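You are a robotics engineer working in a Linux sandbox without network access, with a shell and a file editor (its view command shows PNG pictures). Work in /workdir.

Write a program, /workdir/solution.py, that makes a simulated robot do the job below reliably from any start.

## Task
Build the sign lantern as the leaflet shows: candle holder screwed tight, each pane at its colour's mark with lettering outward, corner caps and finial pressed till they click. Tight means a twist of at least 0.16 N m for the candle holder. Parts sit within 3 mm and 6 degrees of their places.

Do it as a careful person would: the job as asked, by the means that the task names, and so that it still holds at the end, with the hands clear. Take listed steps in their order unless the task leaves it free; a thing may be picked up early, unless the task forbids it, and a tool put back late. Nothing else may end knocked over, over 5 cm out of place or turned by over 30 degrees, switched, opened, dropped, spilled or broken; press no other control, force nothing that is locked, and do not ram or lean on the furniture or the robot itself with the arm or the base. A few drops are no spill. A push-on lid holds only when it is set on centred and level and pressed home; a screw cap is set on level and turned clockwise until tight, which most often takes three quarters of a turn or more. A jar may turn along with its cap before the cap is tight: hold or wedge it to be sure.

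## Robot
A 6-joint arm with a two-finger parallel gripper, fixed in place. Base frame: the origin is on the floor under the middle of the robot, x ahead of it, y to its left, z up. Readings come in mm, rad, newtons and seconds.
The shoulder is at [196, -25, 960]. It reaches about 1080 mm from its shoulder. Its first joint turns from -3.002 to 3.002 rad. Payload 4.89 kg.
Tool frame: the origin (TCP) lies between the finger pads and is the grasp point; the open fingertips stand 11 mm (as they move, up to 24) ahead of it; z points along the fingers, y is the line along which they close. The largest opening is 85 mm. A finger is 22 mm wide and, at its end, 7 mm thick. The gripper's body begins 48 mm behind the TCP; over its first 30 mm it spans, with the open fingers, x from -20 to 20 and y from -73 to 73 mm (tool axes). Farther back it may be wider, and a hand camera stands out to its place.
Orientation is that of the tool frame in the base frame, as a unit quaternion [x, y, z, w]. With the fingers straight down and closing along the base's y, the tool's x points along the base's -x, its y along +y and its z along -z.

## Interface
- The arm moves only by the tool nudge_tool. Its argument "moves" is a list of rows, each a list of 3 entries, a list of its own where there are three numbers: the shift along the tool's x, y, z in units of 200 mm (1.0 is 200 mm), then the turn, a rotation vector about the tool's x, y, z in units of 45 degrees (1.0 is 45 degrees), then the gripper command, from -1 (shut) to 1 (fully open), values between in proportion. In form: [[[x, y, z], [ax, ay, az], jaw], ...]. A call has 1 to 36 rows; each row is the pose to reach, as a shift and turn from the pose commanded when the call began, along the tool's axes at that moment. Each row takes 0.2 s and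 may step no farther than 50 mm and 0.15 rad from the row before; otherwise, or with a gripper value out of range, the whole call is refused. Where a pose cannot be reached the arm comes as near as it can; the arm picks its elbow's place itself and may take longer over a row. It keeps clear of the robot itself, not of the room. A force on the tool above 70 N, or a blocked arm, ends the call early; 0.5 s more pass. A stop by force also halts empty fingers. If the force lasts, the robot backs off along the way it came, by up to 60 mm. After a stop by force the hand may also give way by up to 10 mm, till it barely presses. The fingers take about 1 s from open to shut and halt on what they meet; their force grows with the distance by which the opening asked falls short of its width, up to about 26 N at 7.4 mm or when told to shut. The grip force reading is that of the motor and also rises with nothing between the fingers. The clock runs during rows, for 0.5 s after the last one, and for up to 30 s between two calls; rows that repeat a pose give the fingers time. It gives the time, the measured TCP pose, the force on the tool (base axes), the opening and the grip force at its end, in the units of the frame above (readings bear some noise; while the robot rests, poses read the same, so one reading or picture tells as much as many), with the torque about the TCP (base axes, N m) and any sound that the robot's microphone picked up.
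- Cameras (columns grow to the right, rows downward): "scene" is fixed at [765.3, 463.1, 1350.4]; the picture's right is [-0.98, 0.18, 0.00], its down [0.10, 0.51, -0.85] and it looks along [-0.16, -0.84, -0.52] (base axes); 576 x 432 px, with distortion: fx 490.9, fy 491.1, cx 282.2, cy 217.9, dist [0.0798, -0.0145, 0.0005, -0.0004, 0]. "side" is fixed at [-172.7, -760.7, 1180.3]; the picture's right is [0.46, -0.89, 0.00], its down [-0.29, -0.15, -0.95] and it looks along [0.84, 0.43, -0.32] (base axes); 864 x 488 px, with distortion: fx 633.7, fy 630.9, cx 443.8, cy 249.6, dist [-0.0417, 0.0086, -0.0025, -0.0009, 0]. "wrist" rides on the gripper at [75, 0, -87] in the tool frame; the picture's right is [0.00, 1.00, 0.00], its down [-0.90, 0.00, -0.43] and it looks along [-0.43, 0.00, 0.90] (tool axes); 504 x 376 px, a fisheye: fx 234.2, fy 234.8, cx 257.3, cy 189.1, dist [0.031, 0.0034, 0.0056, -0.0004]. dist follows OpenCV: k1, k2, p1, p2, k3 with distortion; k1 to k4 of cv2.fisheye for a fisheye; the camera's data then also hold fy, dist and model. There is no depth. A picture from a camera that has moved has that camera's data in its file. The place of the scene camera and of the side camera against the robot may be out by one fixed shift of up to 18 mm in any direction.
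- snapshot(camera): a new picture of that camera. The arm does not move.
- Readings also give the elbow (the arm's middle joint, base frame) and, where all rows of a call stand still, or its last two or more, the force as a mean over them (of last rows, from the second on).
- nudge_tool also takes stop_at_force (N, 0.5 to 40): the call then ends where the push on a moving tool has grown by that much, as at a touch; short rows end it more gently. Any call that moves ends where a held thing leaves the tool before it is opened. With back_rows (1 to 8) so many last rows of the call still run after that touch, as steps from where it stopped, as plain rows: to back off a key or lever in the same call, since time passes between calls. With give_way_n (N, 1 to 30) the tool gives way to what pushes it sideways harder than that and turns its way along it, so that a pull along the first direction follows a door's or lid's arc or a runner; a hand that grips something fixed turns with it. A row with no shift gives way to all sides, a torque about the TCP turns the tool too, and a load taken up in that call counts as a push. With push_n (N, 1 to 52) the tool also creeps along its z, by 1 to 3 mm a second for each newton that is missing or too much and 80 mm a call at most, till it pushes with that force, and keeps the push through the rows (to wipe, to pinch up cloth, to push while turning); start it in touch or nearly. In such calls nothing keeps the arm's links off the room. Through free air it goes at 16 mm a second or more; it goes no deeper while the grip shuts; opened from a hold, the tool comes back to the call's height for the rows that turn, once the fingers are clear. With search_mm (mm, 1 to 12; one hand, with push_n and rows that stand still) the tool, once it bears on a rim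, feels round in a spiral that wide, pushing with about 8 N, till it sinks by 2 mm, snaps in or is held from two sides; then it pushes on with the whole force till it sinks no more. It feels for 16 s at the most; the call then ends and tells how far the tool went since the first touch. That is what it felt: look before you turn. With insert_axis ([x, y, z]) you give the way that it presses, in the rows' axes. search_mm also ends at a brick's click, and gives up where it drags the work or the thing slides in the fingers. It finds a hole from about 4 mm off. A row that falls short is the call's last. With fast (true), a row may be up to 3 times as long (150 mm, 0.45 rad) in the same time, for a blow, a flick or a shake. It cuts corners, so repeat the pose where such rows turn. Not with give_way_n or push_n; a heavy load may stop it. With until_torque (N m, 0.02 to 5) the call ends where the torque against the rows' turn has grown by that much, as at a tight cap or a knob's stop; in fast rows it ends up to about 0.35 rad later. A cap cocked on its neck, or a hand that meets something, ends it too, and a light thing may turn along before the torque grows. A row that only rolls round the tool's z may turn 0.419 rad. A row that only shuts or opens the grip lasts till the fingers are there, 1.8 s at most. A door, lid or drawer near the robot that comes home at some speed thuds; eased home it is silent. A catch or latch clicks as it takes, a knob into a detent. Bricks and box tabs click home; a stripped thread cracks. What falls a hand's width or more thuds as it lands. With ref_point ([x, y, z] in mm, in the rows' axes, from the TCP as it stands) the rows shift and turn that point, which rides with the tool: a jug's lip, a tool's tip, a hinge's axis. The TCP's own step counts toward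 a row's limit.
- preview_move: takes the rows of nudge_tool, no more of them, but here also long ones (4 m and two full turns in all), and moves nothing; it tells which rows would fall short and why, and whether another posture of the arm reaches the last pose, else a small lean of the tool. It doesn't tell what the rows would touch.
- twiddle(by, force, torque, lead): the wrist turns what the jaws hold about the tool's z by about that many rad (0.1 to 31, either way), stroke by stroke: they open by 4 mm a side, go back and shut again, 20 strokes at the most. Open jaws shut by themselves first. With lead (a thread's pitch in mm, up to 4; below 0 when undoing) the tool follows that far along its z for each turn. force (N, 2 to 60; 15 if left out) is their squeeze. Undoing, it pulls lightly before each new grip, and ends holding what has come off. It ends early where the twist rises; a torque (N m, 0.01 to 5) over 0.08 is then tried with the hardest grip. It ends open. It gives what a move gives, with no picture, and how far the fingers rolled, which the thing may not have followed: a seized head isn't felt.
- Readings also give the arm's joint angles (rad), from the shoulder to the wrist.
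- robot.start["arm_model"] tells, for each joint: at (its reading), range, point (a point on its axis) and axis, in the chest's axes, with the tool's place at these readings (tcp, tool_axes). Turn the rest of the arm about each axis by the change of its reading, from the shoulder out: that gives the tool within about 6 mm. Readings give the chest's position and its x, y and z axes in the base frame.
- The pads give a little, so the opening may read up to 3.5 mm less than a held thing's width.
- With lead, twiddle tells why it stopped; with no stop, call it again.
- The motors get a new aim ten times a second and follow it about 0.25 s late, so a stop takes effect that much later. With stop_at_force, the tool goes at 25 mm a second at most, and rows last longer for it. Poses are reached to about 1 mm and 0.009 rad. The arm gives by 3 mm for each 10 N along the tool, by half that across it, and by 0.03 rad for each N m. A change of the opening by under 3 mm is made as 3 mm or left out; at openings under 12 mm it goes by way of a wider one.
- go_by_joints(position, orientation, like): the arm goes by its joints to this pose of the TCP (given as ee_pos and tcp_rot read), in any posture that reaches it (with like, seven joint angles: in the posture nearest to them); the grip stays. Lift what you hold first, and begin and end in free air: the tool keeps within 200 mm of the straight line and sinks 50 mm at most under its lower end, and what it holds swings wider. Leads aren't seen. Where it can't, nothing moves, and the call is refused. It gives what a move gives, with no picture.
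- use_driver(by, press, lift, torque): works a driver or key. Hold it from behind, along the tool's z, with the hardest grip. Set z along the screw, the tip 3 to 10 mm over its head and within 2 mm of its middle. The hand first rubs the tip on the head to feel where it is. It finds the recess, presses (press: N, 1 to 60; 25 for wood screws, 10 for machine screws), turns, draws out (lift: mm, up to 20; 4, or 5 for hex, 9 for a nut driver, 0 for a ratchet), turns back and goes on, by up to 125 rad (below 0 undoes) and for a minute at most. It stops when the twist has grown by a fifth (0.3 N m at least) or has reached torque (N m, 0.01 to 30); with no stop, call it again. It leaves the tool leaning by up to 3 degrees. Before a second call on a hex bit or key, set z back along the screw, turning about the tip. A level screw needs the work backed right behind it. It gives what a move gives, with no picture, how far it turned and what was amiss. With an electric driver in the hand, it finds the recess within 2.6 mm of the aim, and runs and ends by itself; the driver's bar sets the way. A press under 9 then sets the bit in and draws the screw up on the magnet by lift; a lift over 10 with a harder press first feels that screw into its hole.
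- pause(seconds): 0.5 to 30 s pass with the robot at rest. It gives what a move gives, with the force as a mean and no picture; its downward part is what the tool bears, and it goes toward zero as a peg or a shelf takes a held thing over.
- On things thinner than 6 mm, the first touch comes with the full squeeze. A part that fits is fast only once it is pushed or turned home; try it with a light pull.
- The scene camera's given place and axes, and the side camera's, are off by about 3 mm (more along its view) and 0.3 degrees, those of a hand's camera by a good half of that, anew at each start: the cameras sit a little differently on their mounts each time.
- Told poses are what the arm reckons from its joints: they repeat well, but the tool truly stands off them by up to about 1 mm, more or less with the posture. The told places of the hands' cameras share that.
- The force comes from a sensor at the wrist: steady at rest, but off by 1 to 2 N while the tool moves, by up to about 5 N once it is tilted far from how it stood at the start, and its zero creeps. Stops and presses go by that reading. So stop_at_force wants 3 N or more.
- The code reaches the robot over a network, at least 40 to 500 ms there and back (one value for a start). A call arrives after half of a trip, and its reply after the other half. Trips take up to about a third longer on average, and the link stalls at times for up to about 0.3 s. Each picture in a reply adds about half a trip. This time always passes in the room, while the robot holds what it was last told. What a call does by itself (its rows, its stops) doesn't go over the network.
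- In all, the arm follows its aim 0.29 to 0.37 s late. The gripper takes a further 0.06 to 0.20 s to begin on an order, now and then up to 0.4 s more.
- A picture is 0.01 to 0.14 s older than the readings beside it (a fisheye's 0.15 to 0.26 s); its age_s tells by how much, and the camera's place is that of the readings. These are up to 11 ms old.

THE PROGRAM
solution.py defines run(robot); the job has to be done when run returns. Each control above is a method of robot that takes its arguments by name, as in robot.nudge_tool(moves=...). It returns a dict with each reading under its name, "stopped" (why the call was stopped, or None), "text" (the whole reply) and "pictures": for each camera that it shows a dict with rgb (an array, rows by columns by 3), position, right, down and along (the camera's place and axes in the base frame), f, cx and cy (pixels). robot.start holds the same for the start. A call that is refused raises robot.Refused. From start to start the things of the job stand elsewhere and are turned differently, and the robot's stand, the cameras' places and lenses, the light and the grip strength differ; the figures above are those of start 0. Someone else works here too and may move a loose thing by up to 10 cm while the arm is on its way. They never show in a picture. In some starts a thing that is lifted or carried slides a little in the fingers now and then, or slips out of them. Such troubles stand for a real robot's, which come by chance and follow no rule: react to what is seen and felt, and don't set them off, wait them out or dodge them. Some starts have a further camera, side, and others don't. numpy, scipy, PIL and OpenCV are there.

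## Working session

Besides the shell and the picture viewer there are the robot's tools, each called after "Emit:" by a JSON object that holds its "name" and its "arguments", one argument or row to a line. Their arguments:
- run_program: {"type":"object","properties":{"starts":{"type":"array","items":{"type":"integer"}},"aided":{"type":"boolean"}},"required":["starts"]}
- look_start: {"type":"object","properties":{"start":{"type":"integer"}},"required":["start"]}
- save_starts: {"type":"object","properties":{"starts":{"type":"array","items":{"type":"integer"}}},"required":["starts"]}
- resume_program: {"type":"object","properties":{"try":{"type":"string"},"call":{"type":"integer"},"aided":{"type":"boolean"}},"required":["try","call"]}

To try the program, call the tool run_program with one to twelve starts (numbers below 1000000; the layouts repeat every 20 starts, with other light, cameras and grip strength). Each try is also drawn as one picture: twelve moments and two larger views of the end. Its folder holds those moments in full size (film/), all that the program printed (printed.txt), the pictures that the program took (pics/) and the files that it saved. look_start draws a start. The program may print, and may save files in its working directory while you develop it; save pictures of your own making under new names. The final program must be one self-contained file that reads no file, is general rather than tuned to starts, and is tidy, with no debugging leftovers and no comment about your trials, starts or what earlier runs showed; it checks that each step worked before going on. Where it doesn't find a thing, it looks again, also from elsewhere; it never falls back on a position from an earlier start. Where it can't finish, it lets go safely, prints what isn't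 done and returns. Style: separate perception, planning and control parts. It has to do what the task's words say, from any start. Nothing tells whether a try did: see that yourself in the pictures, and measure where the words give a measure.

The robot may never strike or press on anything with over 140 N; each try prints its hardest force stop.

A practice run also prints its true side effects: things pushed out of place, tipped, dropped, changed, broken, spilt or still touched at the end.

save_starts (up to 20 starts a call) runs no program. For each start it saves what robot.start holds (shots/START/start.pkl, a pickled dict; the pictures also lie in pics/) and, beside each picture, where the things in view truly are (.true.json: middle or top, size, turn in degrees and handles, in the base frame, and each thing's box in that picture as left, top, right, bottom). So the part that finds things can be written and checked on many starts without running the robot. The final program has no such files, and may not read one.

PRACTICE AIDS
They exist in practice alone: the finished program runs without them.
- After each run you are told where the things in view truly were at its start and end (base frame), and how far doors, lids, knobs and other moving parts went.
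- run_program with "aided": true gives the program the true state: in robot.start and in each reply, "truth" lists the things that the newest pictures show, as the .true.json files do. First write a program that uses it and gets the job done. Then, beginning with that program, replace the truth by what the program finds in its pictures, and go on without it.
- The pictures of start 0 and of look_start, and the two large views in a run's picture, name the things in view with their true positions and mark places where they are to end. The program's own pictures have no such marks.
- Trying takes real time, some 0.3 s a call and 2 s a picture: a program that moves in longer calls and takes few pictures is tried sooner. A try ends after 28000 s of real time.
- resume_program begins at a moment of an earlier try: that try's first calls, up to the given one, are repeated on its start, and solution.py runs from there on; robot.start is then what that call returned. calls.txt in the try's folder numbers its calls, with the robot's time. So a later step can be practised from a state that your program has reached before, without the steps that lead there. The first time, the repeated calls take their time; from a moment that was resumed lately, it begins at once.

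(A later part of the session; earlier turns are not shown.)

View /workdir/tmp/scenes0.png

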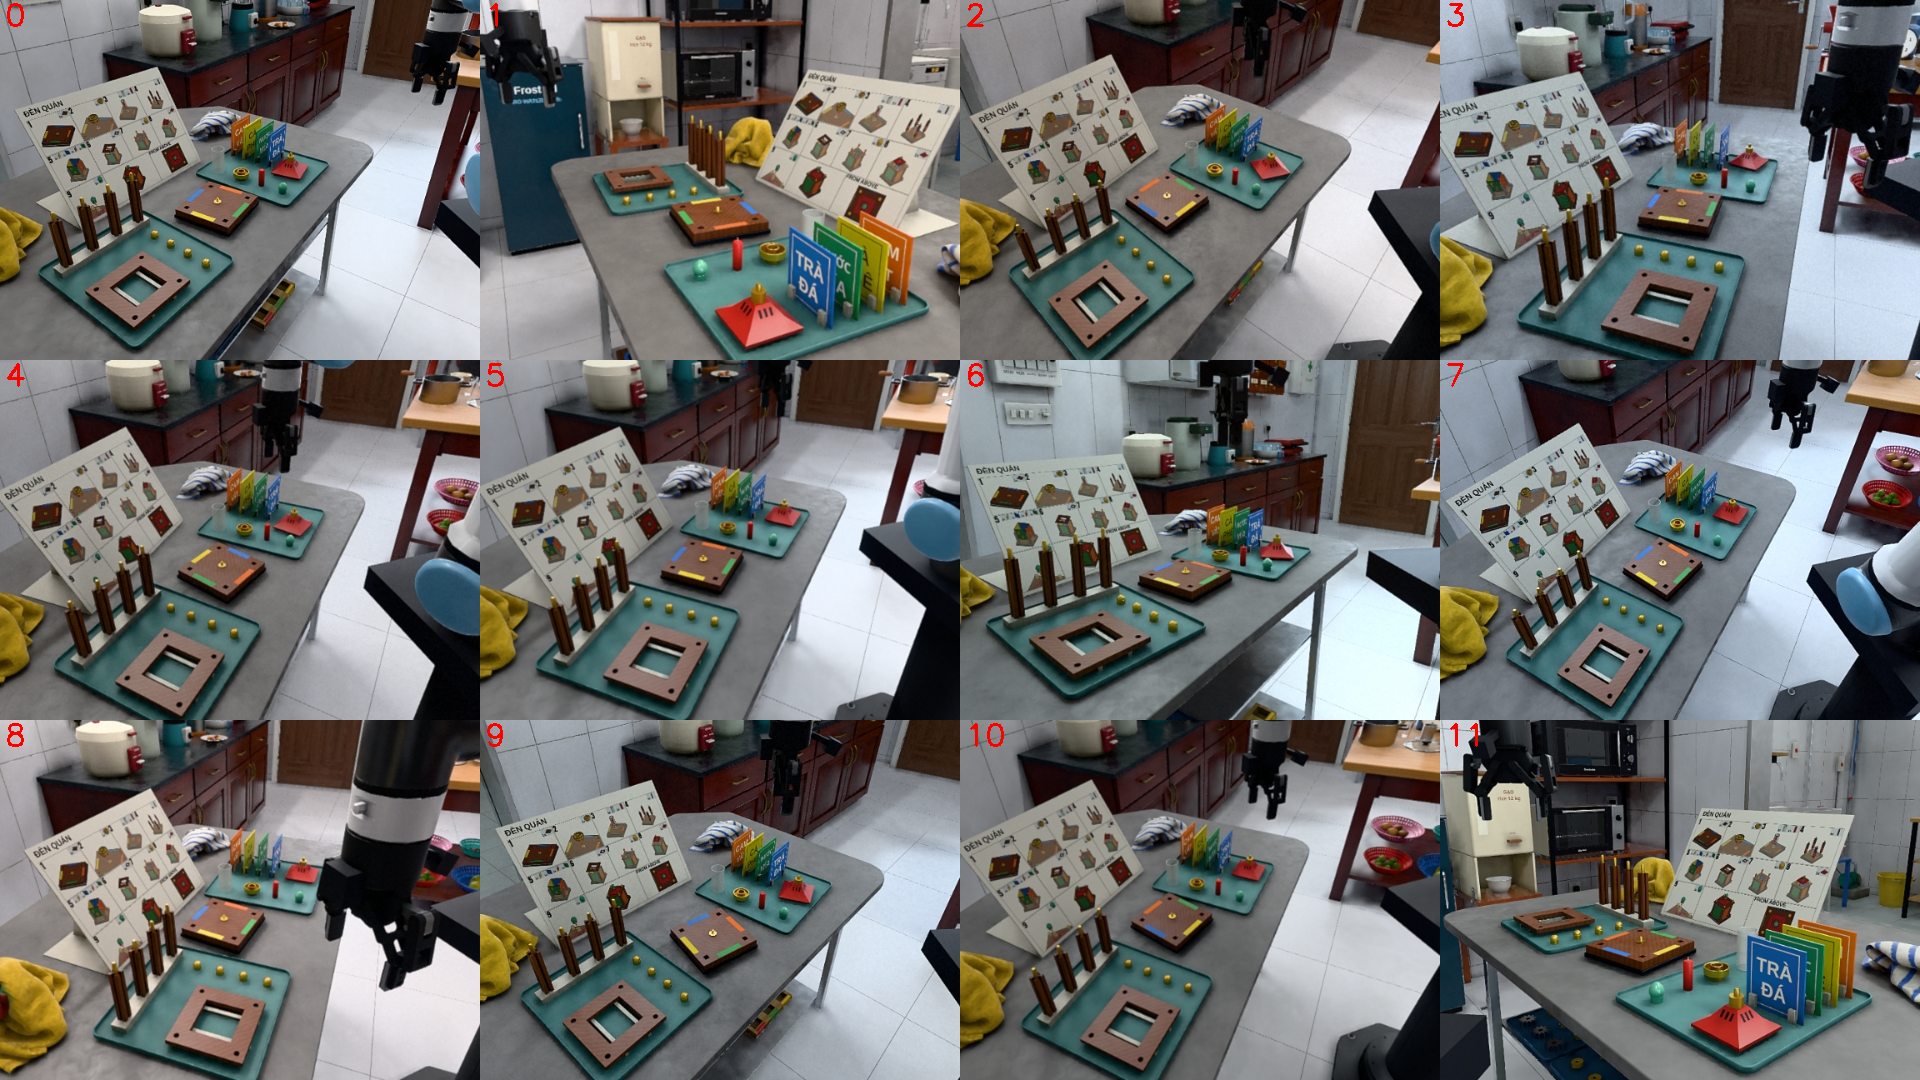

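View /workdir/tmp/a.png

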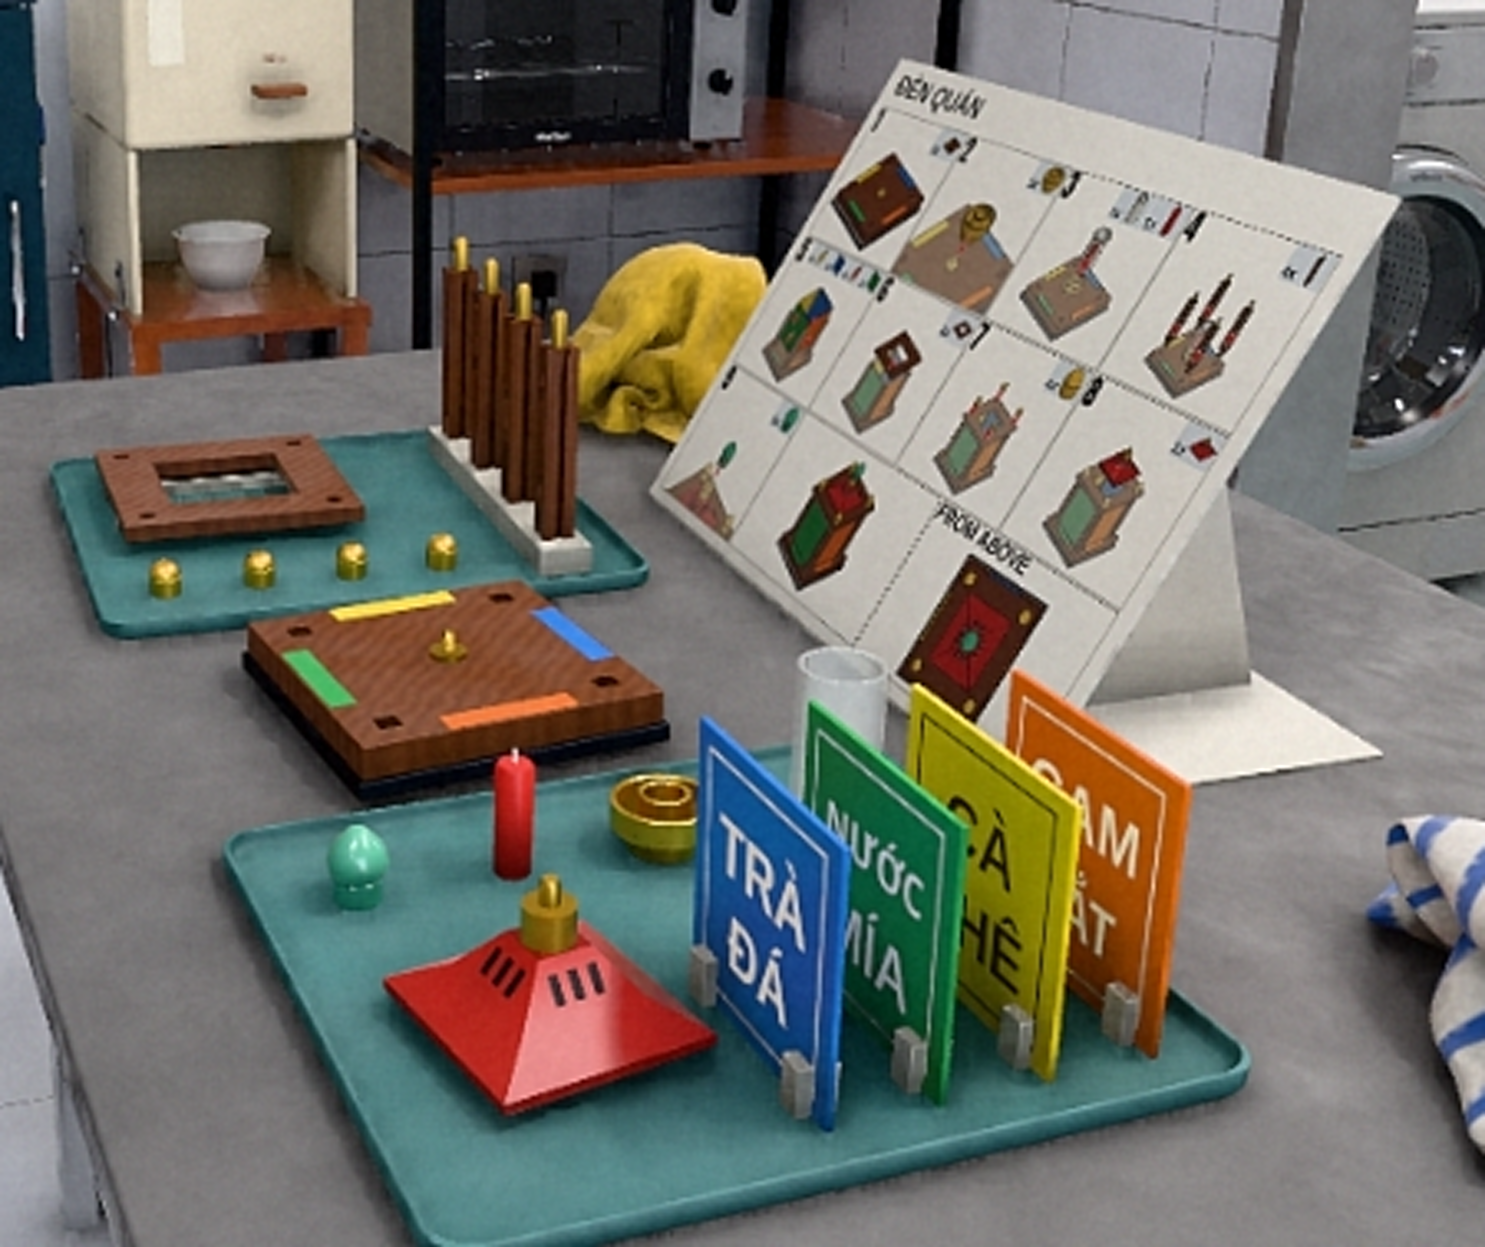

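View /workdir/tmp/b.png

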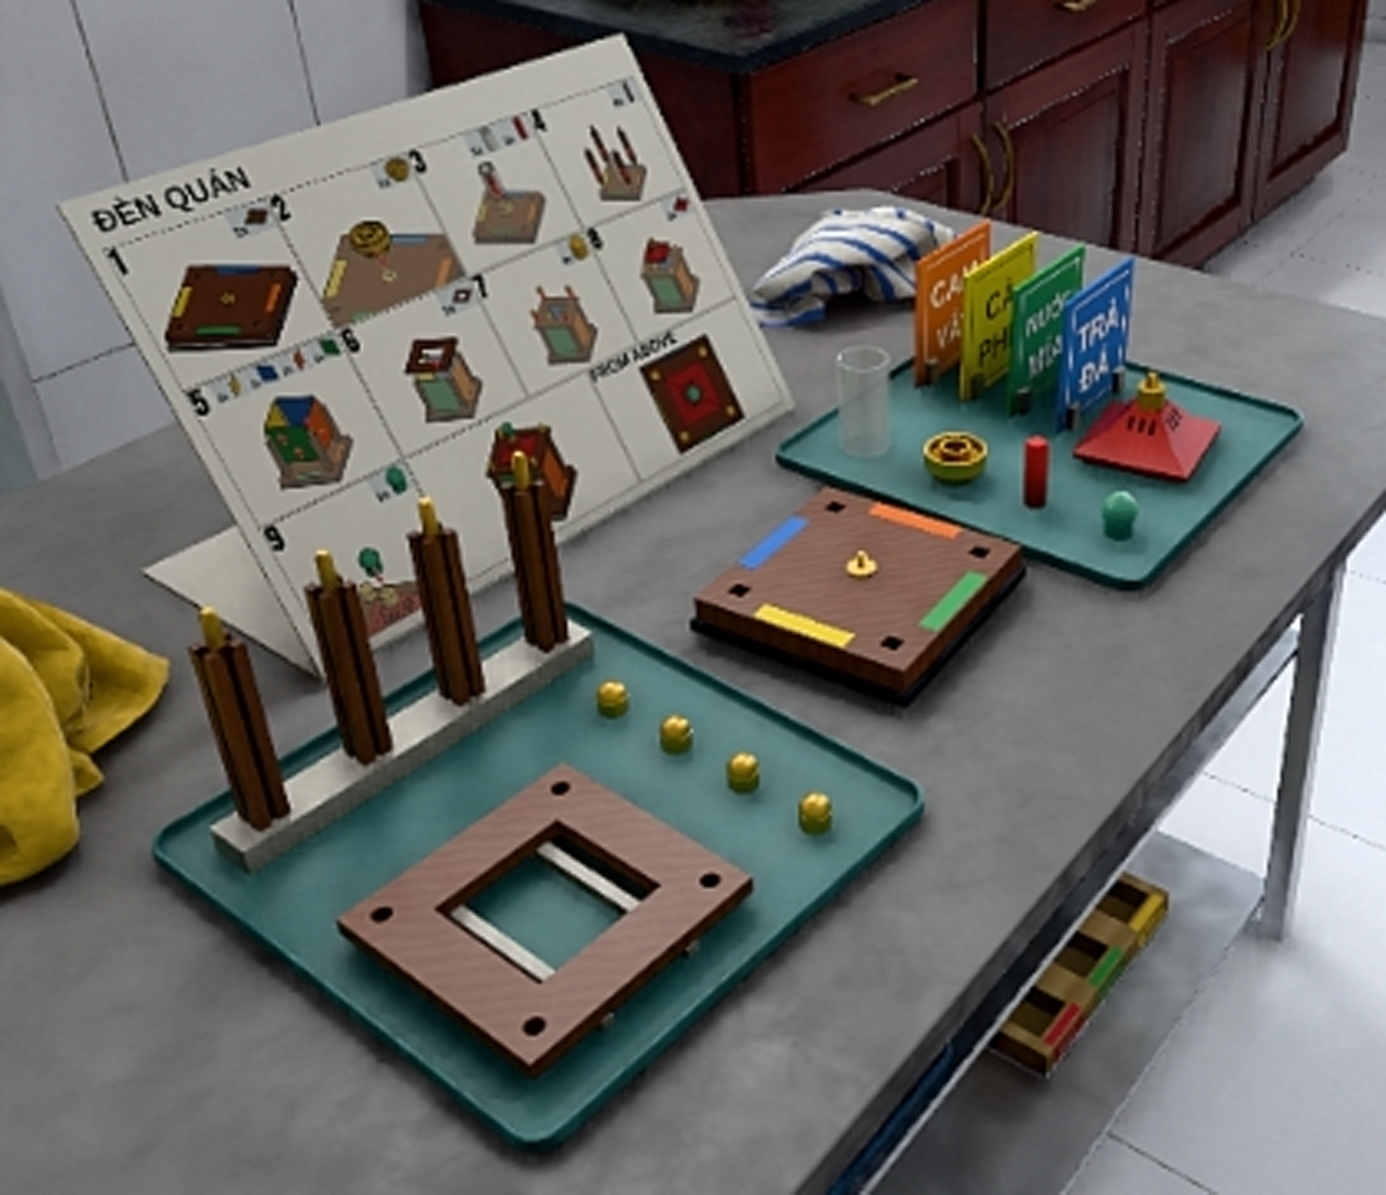

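```bash
cd /workdir; cat > dev/tab.py <<'E'
import json,pickle,numpy as np
for i in range(20):
    th={}
    for c in ['scene','side','wrist']:
        for t in json.load(open(f'shots/{i}/pics/000_{c}.true.json'))['things']:
            th[(t['name'],tuple(t['centre']))]=t
    b=[t for t in th.values() if t['name']=='sign lantern base'][0]
    print('---',i,'base',b['centre'],b['yaw'],b['size'],b['foot_top_z'])
    f=[t for t in th.values() if t['name']=='lantern post'][0]
    c=[t for t in th.values() if t['name']=='candle holder'][0]
    out=[]
    for t in th.values():
        if t is b: continue
        ref=f if t['name'] in('lantern post','corner cap','lantern top frame') else c
        a=np.radians(ref['yaw']); R=np.array([[np.cos(a),np.sin(a)],[-np.sin(a),np.cos(a)]])
        d=R@(np.array(t['centre'][:2])-ref['centre'][:2])
        out.append(f"{t['name'].replace('lantern ','')[:8]}:({d[0]:.0f},{d[1]:.0f})y{t['yaw']-ref['yaw']:.0f}t{t['tilt']}")
    print(' post0',f['centre'],f['yaw'],'holder',c['centre'],c['yaw']); print('   ',' '.join(out))
print({ (t['name'],tuple(t['size'])) for t in th.values()})
E
python3 dev/tab.py
```

```text
--- 0 base [658.0, -365.0, 751.0] -130.0 [156.0, 156.0, 41.0] [730.0, 771.0]
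 post0 [991.0, -216.0, 807.0] -138.0 holder [569.0, -505.0, 747.0] -135.0
    sign can:(-0,-66)y0t0 glass ch:(0,81)y0t0 post:(0,0)y0t0 post:(63,-0)y0t0 post:(125,-1)y0t0 post:(187,-2)y0t0 green pa:(143,13)y0t1 orange p:(144,98)y0t1 blue pan:(143,-31)y0t1 yellow p:(143,55)y0t1 top fram:(47,-162)y0t0 roof:(109,-96)y10t0 candle h:(0,0)y0t0 corner c:(177,-221)y0t0 corner c:(177,-168)y0t0
--- 1 base [542.0, -452.0, 751.0] -138.0 [156.0, 156.0, 41.0] [730.0, 771.0]
 post0 [850.0, -269.0, 807.0] -137.0 holder [432.0, -590.0, 747.0] -134.0
    sign can:(1,-67)y0t0 glass ch:(-0,81)y0t0 post:(0,0)y0t0 post:(62,0)y0t0 post:(124,-1)y0t0 post:(185,-1)y0t0 green pa:(144,12)y0t1 orange p:(143,98)y0t1 blue pan:(144,-31)y0t1 yellow p:(144,55)y0t1 top fram:(47,-162)y0t0 roof:(144,-112)y0t0 candle h:(0,0)y0t0 corner c:(177,-220)y0t0 corner c:(177,-168)y0t0
--- 2 base [666.0, -293.0, 751.0] -49.0 [156.0, 156.0, 41.0] [730.0, 771.0]
 post0 [956.0, -106.0, 807.0] -141.0 holder [526.0, -398.0, 747.0] -133.0
    sign can:(-0,-67)y0t0 glass ch:(-1,80)y0t0 post:(0,0)y0t0 post:(62,1)y0t0 post:(124,1)y0t0 post:(186,1)y0t0 green pa:(143,13)y0t1 orange p:(141,99)y0t1 blue pan:(143,-30)y0t1 yellow p:(142,56)y0t1 top fram:(50,-161)y0t0 roof:(111,-114)y-35t0 candle h:(0,0)y0t0 corner c:(180,-218)y0t0 corner c:(180,-166)y0t0
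--- 3 base [607.0, -313.0, 751.0] -132.0 [156.0, 156.0, 41.0] [730.0, 771.0]
 post0 [919.0, -130.0, 807.0] -135.0 holder [499.0, -435.0, 747.0] -135.0
    sign can:(-0,-68)y0t0 glass ch:(0,79)y0t0 post:(0,0)y0t0 post:(62,-0)y0t0 post:(123,-0)y0t0 post:(185,-0)y0t0 green pa:(143,11)y0t1 orange p:(143,98)y0t1 blue pan:(144,-32)y0t1 yellow p:(143,54)y0t1 top fram:(47,-162)y0t0 roof:(168,-98)y-16t0 candle h:(0,0)y0t0 corner c:(177,-218)y0t0 corner c:(178,-167)y0t0
--- 4 base [459.0, -368.0, 751.0] 125.0 [156.0, 156.0, 41.0] [730.0, 771.0]
 post0 [774.0, -203.0, 807.0] -136.0 holder [349.0, -519.0, 747.0] -133.0
    sign can:(1,-67)y0t0 glass ch:(-0,81)y0t0 post:(0,0)y0t0 post:(62,-1)y0t0 post:(124,-1)y0t0 post:(186,-2)y0t0 green pa:(143,13)y0t1 orange p:(143,99)y0t1 blue pan:(143,-30)y0t1 yellow p:(143,57)y0t1 top fram:(47,-163)y0t0 roof:(92,-111)y171t0 candle h:(0,0)y0t0 corner c:(177,-220)y0t0 corner c:(177,-168)y0t0
--- 5 base [569.0, -271.0, 751.0] -132.0 [156.0, 156.0, 41.0] [730.0, 771.0]
 post0 [887.0, -88.0, 807.0] -131.0 holder [456.0, -406.0, 747.0] -135.0
    sign can:(-1,-67)y0t0 glass ch:(1,80)y0t0 post:(0,0)y0t0 post:(62,1)y0t0 post:(124,1)y0t0 post:(186,1)y0t0 green pa:(143,11)y0t1 orange p:(144,97)y0t1 blue pan:(143,-33)y0t1 yellow p:(143,54)y0t1 top fram:(48,-161)y0t0 roof:(142,-114)y0t0 candle h:(0,0)y0t0 corner c:(178,-219)y0t0 corner c:(178,-166)y0t0
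--- 6 base [591.0, -232.0, 751.0] -135.0 [156.0, 156.0, 41.0] [730.0, 771.0]
 post0 [914.0, -82.0, 807.0] -142.0 holder [484.0, -368.0, 747.0] -131.0
    sign can:(0,-67)y0t0 glass ch:(-0,79)y0t0 post:(0,0)y0t0 post:(61,-1)y0t0 post:(123,-1)y0t0 post:(185,-1)y0t0 green pa:(143,13)y0t1 orange p:(142,99)y0t1 blue pan:(143,-31)y0t1 yellow p:(143,55)y0t1 top fram:(46,-163)y0t0 roof:(117,-109)y25t0 candle h:(0,0)y0t0 corner c:(176,-221)y0t0 corner c:(177,-169)y0t0
--- 7 base [513.0, -357.0, 751.0] -144.0 [156.0, 156.0, 41.0] [730.0, 771.0]
 post0 [847.0, -206.0, 807.0] -135.0 holder [430.0, -508.0, 747.0] -136.0
    sign can:(0,-67)y0t0 glass ch:(0,79)y0t0 post:(0,0)y0t0 post:(62,-0)y0t0 post:(125,-1)y0t0 post:(187,-1)y0t0 green pa:(143,12)y0t1 orange p:(143,97)y0t1 blue pan:(143,-31)y0t1 yellow p:(143,55)y0t1 top fram:(47,-162)y0t0 roof:(143,-113)y0t0 candle h:(0,0)y0t0 corner c:(177,-221)y0t0 corner c:(177,-168)y0t0
--- 8 base [601.0, -427.0, 751.0] -142.0 [156.0, 156.0, 41.0] [730.0, 771.0]
 post0 [884.0, -236.0, 807.0] -135.0 holder [463.0, -541.0, 747.0] -135.0
    sign can:(-1,-67)y0t0 glass ch:(-1,80)y0t0 post:(0,0)y0t0 post:(62,-0)y0t0 post:(124,-0)y0t0 post:(185,-0)y0t0 green pa:(142,12)y0t1 orange p:(143,98)y0t1 blue pan:(143,-31)y0t1 yellow p:(143,55)y0t1 top fram:(48,-163)y0t0 roof:(143,-113)y0t0 candle h:(0,0)y0t0 corner c:(178,-219)y0t0 corner c:(178,-167)y0t0
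--- 9 base [648.0, -272.0, 751.0] -149.0 [156.0, 156.0, 41.0] [730.0, 771.0]
 post0 [998.0, -132.0, 807.0] -135.0 holder [561.0, -439.0, 747.0] -130.0
    sign can:(-0,-67)y0t0 glass ch:(1,80)y0t0 post:(0,0)y0t0 post:(63,-1)y0t0 post:(124,-1)y0t0 post:(187,-1)y0t0 green pa:(143,12)y0t1 orange p:(143,98)y0t1 blue pan:(143,-32)y0t1 yellow p:(143,55)y0t1 top fram:(47,-162)y0t0 roof:(112,-113)y108t0 candle h:(0,0)y0t0 corner c:(177,-221)y0t0 corner c:(177,-168)y0t0
--- 10 base [720.0, -347.0, 751.0] -57.0 [156.0, 156.0, 41.0] [730.0, 771.0]
 post0 [1033.0, -165.0, 807.0] -136.0 holder [605.0, -470.0, 747.0] -135.0
    sign can:(1,-67)y0t0 glass ch:(1,80)y0t0 post:(0,0)y0t0 post:(62,-0)y0t0 post:(124,-1)y0t0 post:(187,-1)y0t0 green pa:(144,12)y0t1 orange p:(143,98)y0t1 blue pan:(144,-32)y0t1 yellow p:(144,54)y0t1 top fram:(47,-162)y0t0 roof:(143,-113)y0t0 candle h:(0,0)y0t0 corner c:(176,-220)y0t0 corner c:(177,-168)y0t0
--- 11 base [556.0, -326.0, 751.0] 57.0 [156.0, 156.0, 41.0] [730.0, 771.0]
 post0 [883.0, -169.0, 807.0] -136.0 holder [450.0, -476.0, 747.0] -132.0
    sign can:(0,-67)y0t0 glass ch:(1,80)y0t0 post:(0,0)y0t0 post:(62,-0)y0t0 post:(124,0)y0t0 post:(186,-0)y0t0 green pa:(143,12)y0t1 orange p:(144,97)y0t1 blue pan:(144,-31)y0t1 yellow p:(143,55)y0t1 top fram:(48,-162)y0t0 roof:(143,-113)y0t0 candle h:(0,0)y0t0 corner c:(178,-219)y0t0 corner c:(178,-167)y0t0
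--- 12 base [602.0, -369.0, 751.0] -148.0 [156.0, 156.0, 41.0] [730.0, 771.0]
 post0 [884.0, -165.0, 807.0] -135.0 holder [460.0, -488.0, 747.0] -137.0
    sign can:(2,-67)y0t0 glass ch:(0,81)y0t0 post:(0,0)y0t0 post:(62,-0)y0t0 post:(124,-0)y0t0 post:(187,-0)y0t0 green pa:(143,13)y0t1 orange p:(143,99)y0t1 blue pan:(144,-30)y0t1 yellow p:(143,55)y0t1 top fram:(49,-162)y0t0 roof:(81,-99)y70t0 candle h:(0,0)y0t0 corner c:(178,-219)y0t0 corner c:(178,-167)y0t0
--- 13 base [569.0, -494.0, 751.0] -138.0 [156.0, 156.0, 41.0] [730.0, 771.0]
 post0 [911.0, -361.0, 807.0] -138.0 holder [498.0, -655.0, 747.0] -135.0
    sign can:(-0,-66)y0t0 glass ch:(0,81)y0t0 post:(0,0)y0t0 post:(62,0)y0t0 post:(125,-1)y0t0 post:(186,-1)y0t0 green pa:(143,13)y0t1 orange p:(142,98)y0t1 blue pan:(144,-30)y0t1 yellow p:(143,55)y0t1 top fram:(48,-162)y0t0 roof:(144,-112)y0t0 candle h:(0,0)y0t0 corner c:(178,-219)y0t0 corner c:(178,-167)y0t0
--- 14 base [565.0, -402.0, 751.0] -147.0 [156.0, 156.0, 41.0] [730.0, 771.0]
 post0 [897.0, -225.0, 807.0] -131.0 holder [463.0, -541.0, 747.0] -135.0
    sign can:(-0,-66)y0t0 glass ch:(0,81)y0t0 post:(0,0)y0t0 post:(62,-0)y0t0 post:(124,-1)y0t0 post:(186,-1)y0t0 green pa:(143,11)y0t1 orange p:(143,98)y0t1 blue pan:(143,-31)y0t1 yellow p:(143,55)y0t1 top fram:(47,-162)y0t0 roof:(143,-113)y0t0 candle h:(0,0)y0t0 corner c:(177,-220)y0t0 corner c:(178,-168)y0t0
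--- 15 base [577.0, -361.0, 751.0] -139.0 [156.0, 156.0, 41.0] [730.0, 771.0]
 post0 [915.0, -216.0, 807.0] -143.0 holder [486.0, -511.0, 747.0] -130.0
    sign can:(-0,-67)y0t0 glass ch:(-0,80)y0t0 post:(0,0)y0t0 post:(61,0)y0t0 post:(124,-0)y0t0 post:(186,-1)y0t0 green pa:(143,12)y0t1 orange p:(143,98)y0t1 blue pan:(143,-32)y0t1 yellow p:(142,54)y0t1 top fram:(47,-162)y0t0 roof:(142,-113)y0t0 candle h:(0,0)y0t0 corner c:(177,-220)y0t0 corner c:(177,-167)y0t0
--- 16 base [571.0, -326.0, 751.0] 139.0 [156.0, 156.0, 41.0] [730.0, 771.0]
 post0 [849.0, -130.0, 807.0] -135.0 holder [428.0, -435.0, 747.0] -135.0
    sign can:(-1,-67)y0t0 glass ch:(-1,80)y0t0 post:(0,0)y0t0 post:(62,-0)y0t0 post:(124,-1)y0t0 post:(186,-1)y0t0 green pa:(143,11)y0t1 orange p:(143,98)y0t1 blue pan:(143,-31)y0t1 yellow p:(142,54)y0t1 top fram:(48,-163)y0t0 roof:(143,-113)y0t0 candle h:(0,0)y0t0 corner c:(178,-219)y0t0 corner c:(178,-167)y0t0
--- 17 base [527.0, -296.0, 751.0] -130.0 [156.0, 156.0, 41.0] [730.0, 771.0]
 post0 [853.0, -130.0, 807.0] -138.0 holder [401.0, -434.0, 747.0] -128.0
    sign can:(-1,-67)y0t0 glass ch:(-0,80)y0t0 post:(0,0)y0t0 post:(62,-0)y0t0 post:(123,-1)y0t0 post:(186,-0)y0t0 green pa:(142,12)y0t1 orange p:(142,97)y0t1 blue pan:(142,-31)y0t1 yellow p:(143,54)y0t1 top fram:(47,-162)y0t0 roof:(143,-113)y0t0 candle h:(0,0)y0t0 corner c:(176,-219)y0t0 corner c:(177,-168)y0t0
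--- 18 base [624.0, -330.0, 751.0] -143.0 [156.0, 156.0, 41.0] [730.0, 771.0]
 post0 [920.0, -138.0, 807.0] -138.0 holder [493.0, -454.0, 747.0] -137.0
    sign can:(-1,-67)y0t0 glass ch:(0,81)y0t0 post:(0,0)y0t0 post:(62,-0)y0t0 post:(124,0)y0t0 post:(186,1)y0t0 green pa:(143,11)y0t1 orange p:(143,98)y0t1 blue pan:(143,-31)y0t1 yellow p:(142,55)y0t1 top fram:(48,-162)y0t0 roof:(98,-113)y188t0 candle h:(0,0)y0t0 corner c:(179,-219)y0t0 corner c:(178,-167)y0t0
--- 19 base [559.0, -415.0, 751.0] -134.0 [156.0, 156.0, 41.0] [730.0, 771.0]
 post0 [880.0, -257.0, 807.0] -138.0 holder [463.0, -541.0, 747.0] -135.0
    sign can:(-1,-67)y0t0 glass ch:(-1,80)y0t0 post:(0,0)y0t0 post:(62,0)y0t0 post:(124,0)y0t0 post:(186,1)y0t0 green pa:(142,12)y0t1 orange p:(143,98)y0t1 blue pan:(143,-31)y0t1 yellow p:(143,55)y0t1 top fram:(48,-162)y0t0 roof:(143,-113)y0t0 candle h:(0,0)y0t0 corner c:(179,-219)y0t0 corner c:(178,-167)y0t0
{('green lantern pane', (100.0, 3.0, 108.0)), ('lantern top frame', (140.0, 140.0, 10.0)), ('candle holder', (45.0, 45.0, 26.0)), ('glass chimney', (38.0, 38.0, 72.0)), ('lantern roof', (86.0, 86.0, 63.0)), ('lantern post', (18.0, 18.0, 145.0)), ('corner cap', (17.0, 17.0, 19.0)), ('yellow lantern pane', (100.0, 3.0, 108.0)), ('blue lantern pane', (100.0, 3.0, 108.0)), ('sign candle', (16.0, 16.0, 50.0)), ('sign lantern base', (156.0, 156.0, 41.0)), ('orange lantern pane', (100.0, 3.0, 108.0))}
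```

Emit:
{"name": "look_start", "arguments": {
  "start": 1
}}

```text
clock: 0.0
ee_pos: [434.0, -121.7, 978.6]
tcp_rot: [0.0, 1.0, 0.0, 0.0]
contact_force: [0.0, 0.0, 0.0]
ft_torque: [0.0, 0.0, 0.0]
grip_width: 85.1
grip_force: 0.0
joint angles: [-0.661, -0.215, 0.0, 2.19, 1.977, 1.571, -0.663]
elbow: [-7.1, 61.1, 1375.1]
chest position: [0.2, -0.2, 960.0]
chest axes: [[1.0, 0.0, 0.0], [0.0, 1.0, 0.0], [0.0, 0.0, 1.0]]
pictures: runs/002_start1/pics/000_scene.png, runs/002_start1/pics/000_wrist.png, runs/002_start1/pics/000_side.png
```

View /workdir/runs/002_start1/pics/000_scene.png

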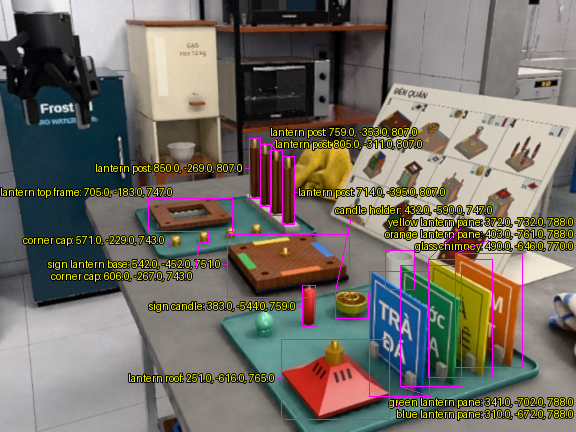

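View /workdir/runs/002_start1/pics/000_wrist.png

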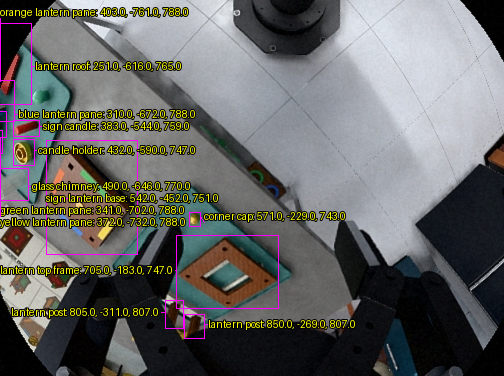

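```bash
cd /workdir; python3 -c "
import json,pickle,cv2,numpy as np
ims=[];ws=[]
for i in range(20):
    s=pickle.load(open(f'shots/{i}/start.pkl','rb'))
    p=s['pictures']
    im=cv2.resize(p['side']['rgb'][...,::-1].copy(),(480,272)); cv2.putText(im,str(i),(5,25),0,1,(0,0,255),2); ims.append(im)
    im=cv2.resize(p['wrist']['rgb'][...,::-1].copy(),(480,360)); cv2.putText(im,str(i),(5,25),0,1,(0,0,255),2); ws.append(im)
cv2.imwrite(f'tmp/sides.png',np.vstack([np.hstack(ims[r*4:r*4+4]) for r in range(5)]))
cv2.imwrite(f'tmp/wrists.png',np.vstack([np.hstack(ws[r*4:r*4+4]) for r in range(3)]))
"
```

```text
(no output)
```

View /workdir/tmp/sides.png

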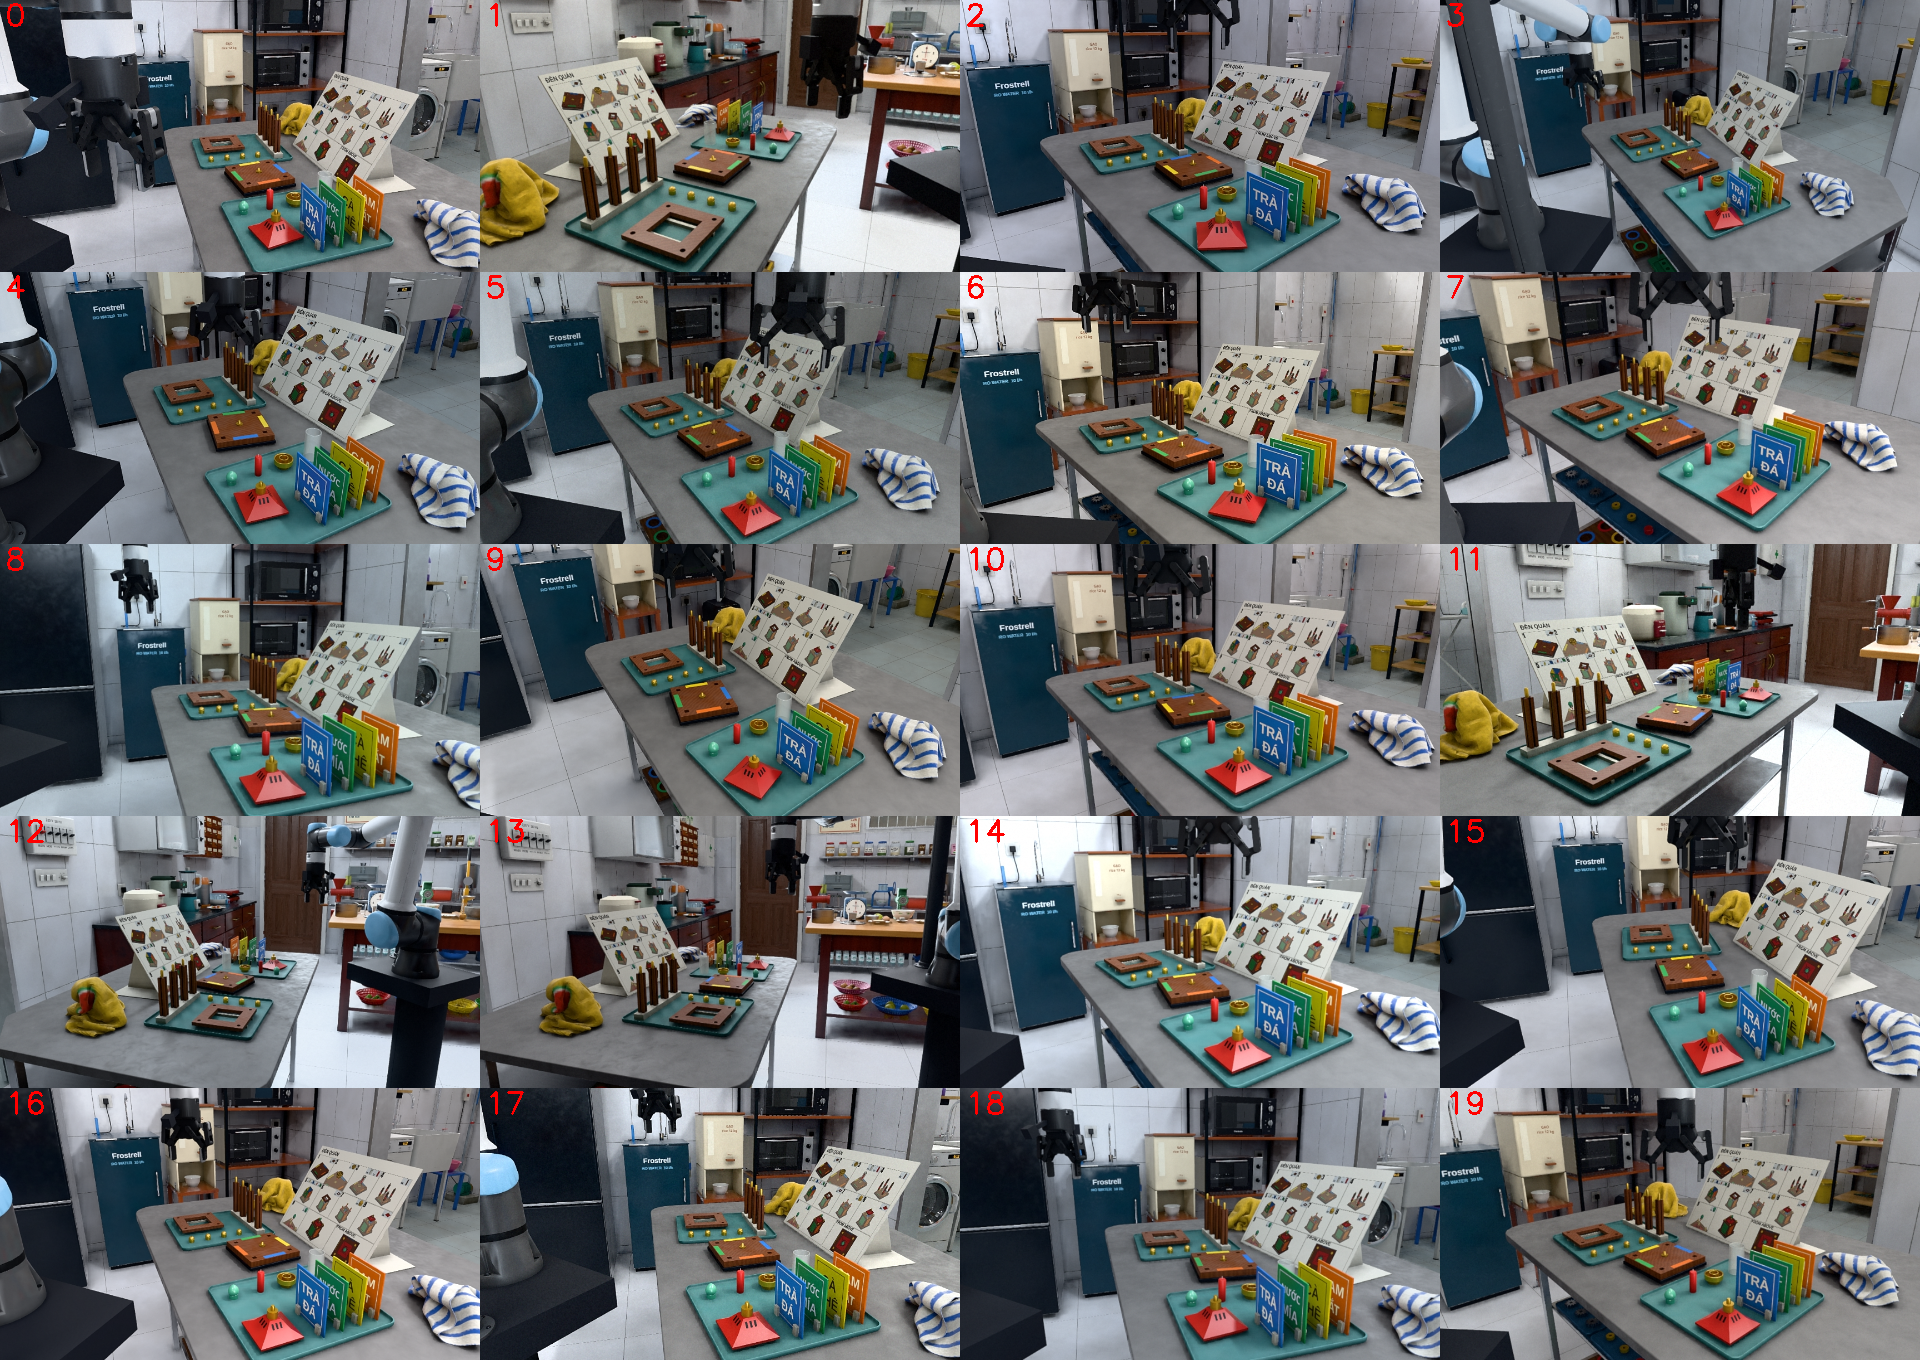

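View /workdir/tmp/wrists.png

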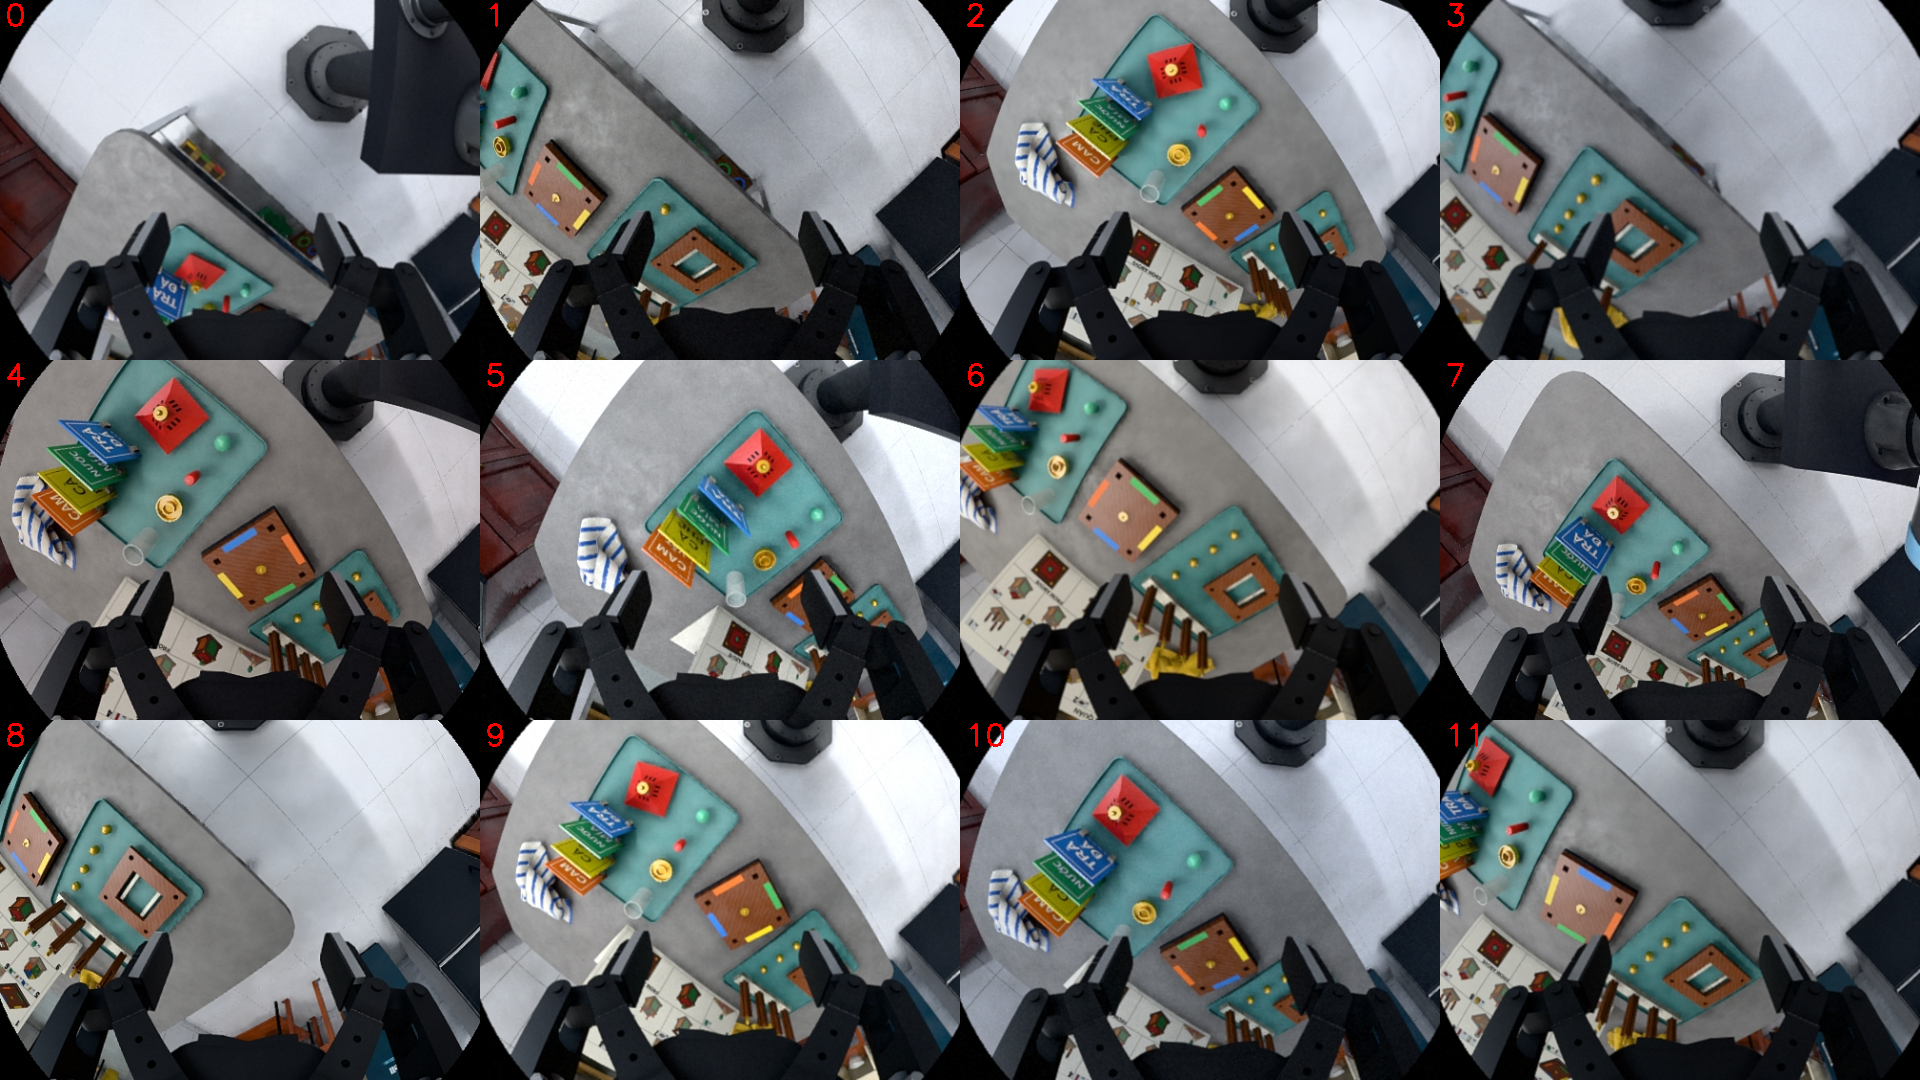

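```bash
cd /workdir; cat > dev/explib.py <<'E'
import numpy as np, pickle, time
from scipy.spatial.transform import Rotation as Rot, Slerp

def down(a_deg, pitch=0.0):
    a=np.radians(a_deg)
    R=np.array([[np.cos(a),np.sin(a),0],[np.sin(a),-np.cos(a),0],[0,0,-1.]]).T
    return R@Rot.from_rotvec([0,np.radians(pitch),0]).as_matrix()

class Arm:
    def __init__(s,robot):
        s.r=robot; s.jaw=1.0; s.n=0; s.take(robot.start); s.cp=s.p.copy(); s.cR=s.R.copy()
    def take(s,rep):
        s.rep=rep; s.p=np.array(rep['ee_pos'],float); s.R=Rot.from_quat(rep['tcp_rot']).as_matrix(); return rep
    def call(s,poses,jaws=None,**kw):
        rows=[]
        for i,(p,R) in enumerate(poses):
            d=s.cR.T@(p-s.cp)/200; w=Rot.from_matrix(s.cR.T@R).as_rotvec()/(np.pi/4)
            rows.append([d.tolist(),w.tolist(),float(s.jaw if jaws is None else jaws[i])])
        t=time.time()
        rep=s.take(s.r.nudge_tool(moves=rows,**kw))
        if jaws is not None: s.jaw=jaws[-1]
        if rep['stopped'] or kw.get('push_n') : s.cp=s.p.copy(); s.cR=s.R.copy()
        else: s.cp,s.cR=poses[-1][0].copy(),poses[-1][1].copy()
        print(f"[{time.time()-t:.1f}s] t={rep['clock']} p={s.p} err={np.round(s.p-poses[-1][0],2)} rerr={np.round(np.degrees(Rot.from_matrix(s.R@poses[-1][1].T).as_rotvec()),2)} F={rep['contact_force']} T={rep['ft_torque']} w={rep['grip_width']} gf={rep['grip_force']} stop={rep['stopped']} pics={list(rep.get('pictures',{}))}")
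        return rep
    def move(s,p,R=None,step=45.,astep=0.14,**kw):
        p=np.array(p,float); R=s.cR if R is None else R
        w=Rot.from_matrix(s.cR.T@R).as_rotvec()
        n=max(1,int(np.ceil(max(np.linalg.norm(p-s.cp)/step,np.linalg.norm(w)/astep))))
        p0,R0=s.cp.copy(),s.cR.copy()
        poses=[(p0+(p-p0)*k/n,R0@Rot.from_rotvec(w*k/n).as_matrix()) for k in range(1,n+1)]
        while poses:
            rep=s.call(poses[:36],**kw); poses=poses[36:]
            if rep['stopped']: break
        return rep
    def grip(s,w,n=1):
        j=np.clip(w/85*2-1,-1,1)
        return s.call([(s.cp,s.cR)]*n,[j]*n)
    def snap(s,name,cam='wrist'):
        t=time.time()
        rep=s.r.snapshot(camera=cam); s.take(rep)
        pickle.dump({k:v for k,v in rep.items()},open(f'{name}.pkl','wb'))
        print('snap',name,f'{time.time()-t:.1f}s',rep['ee_pos'],rep['joint angles'])
        return rep
E
cat > dev/exp1.py <<'E'
def run(robot):
    A=Arm(robot)
    print(robot.start.keys())
    base=np.array([658,-365,760.])
    A.move([A.p[0],A.p[1],1050]); print(A.rep['text'])
    A.move([600,-300,1080],down(135)); A.snap('over'); print(A.rep['text'])
    out=np.array([0.707,-0.707,0]); lat=np.array([.707,.707,0])
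    # leaflet
    for k,(o,l,z,pt) in enumerate([(100,0,1000,-35),(170,90,1010,-30),(170,-90,1010,-30),(110,90,920,-30),(110,-90,920,-30)]):
        p=base+out*o+lat*l; p[2]=z
        A.move(p,down(135,pt)); A.snap(f'leaf{k}')
    A.move([658,-365,1000],down(135))
    def look(name,c,z,a,off=30):
        R=down(a); p=np.array([c[0],c[1],z])-R[:,0]*off
        A.move([A.cp[0],A.cp[1],max(A.cp[2],z)]); A.move([p[0],p[1],A.cp[2]],R); A.move(p); A.snap(name)
    look('base0',base,820,135); look('base1',base,820,225); look('base2',base,820,45+20)
    A.move([658,-365,930],down(135))
    look('holder',[569,-505],830,135)
    look('candle',[500,-435],830,135)
    look('chim',[626,-562],860,135)
    look('panes',[490,-630],880,135)
    look('roof',[424,-514],870,135)
    A.move([658,-365,930],down(135))
    look('caps',[760,-225],830,135)
    look('frame',[847,-127],830,135)
    look('posts',[920,-280],915,135,0)
    look('posts2',[880,-240],915,135,0)
E
cat dev/explib.py dev/exp1.py > solution.py
```

```text
(no output)
```

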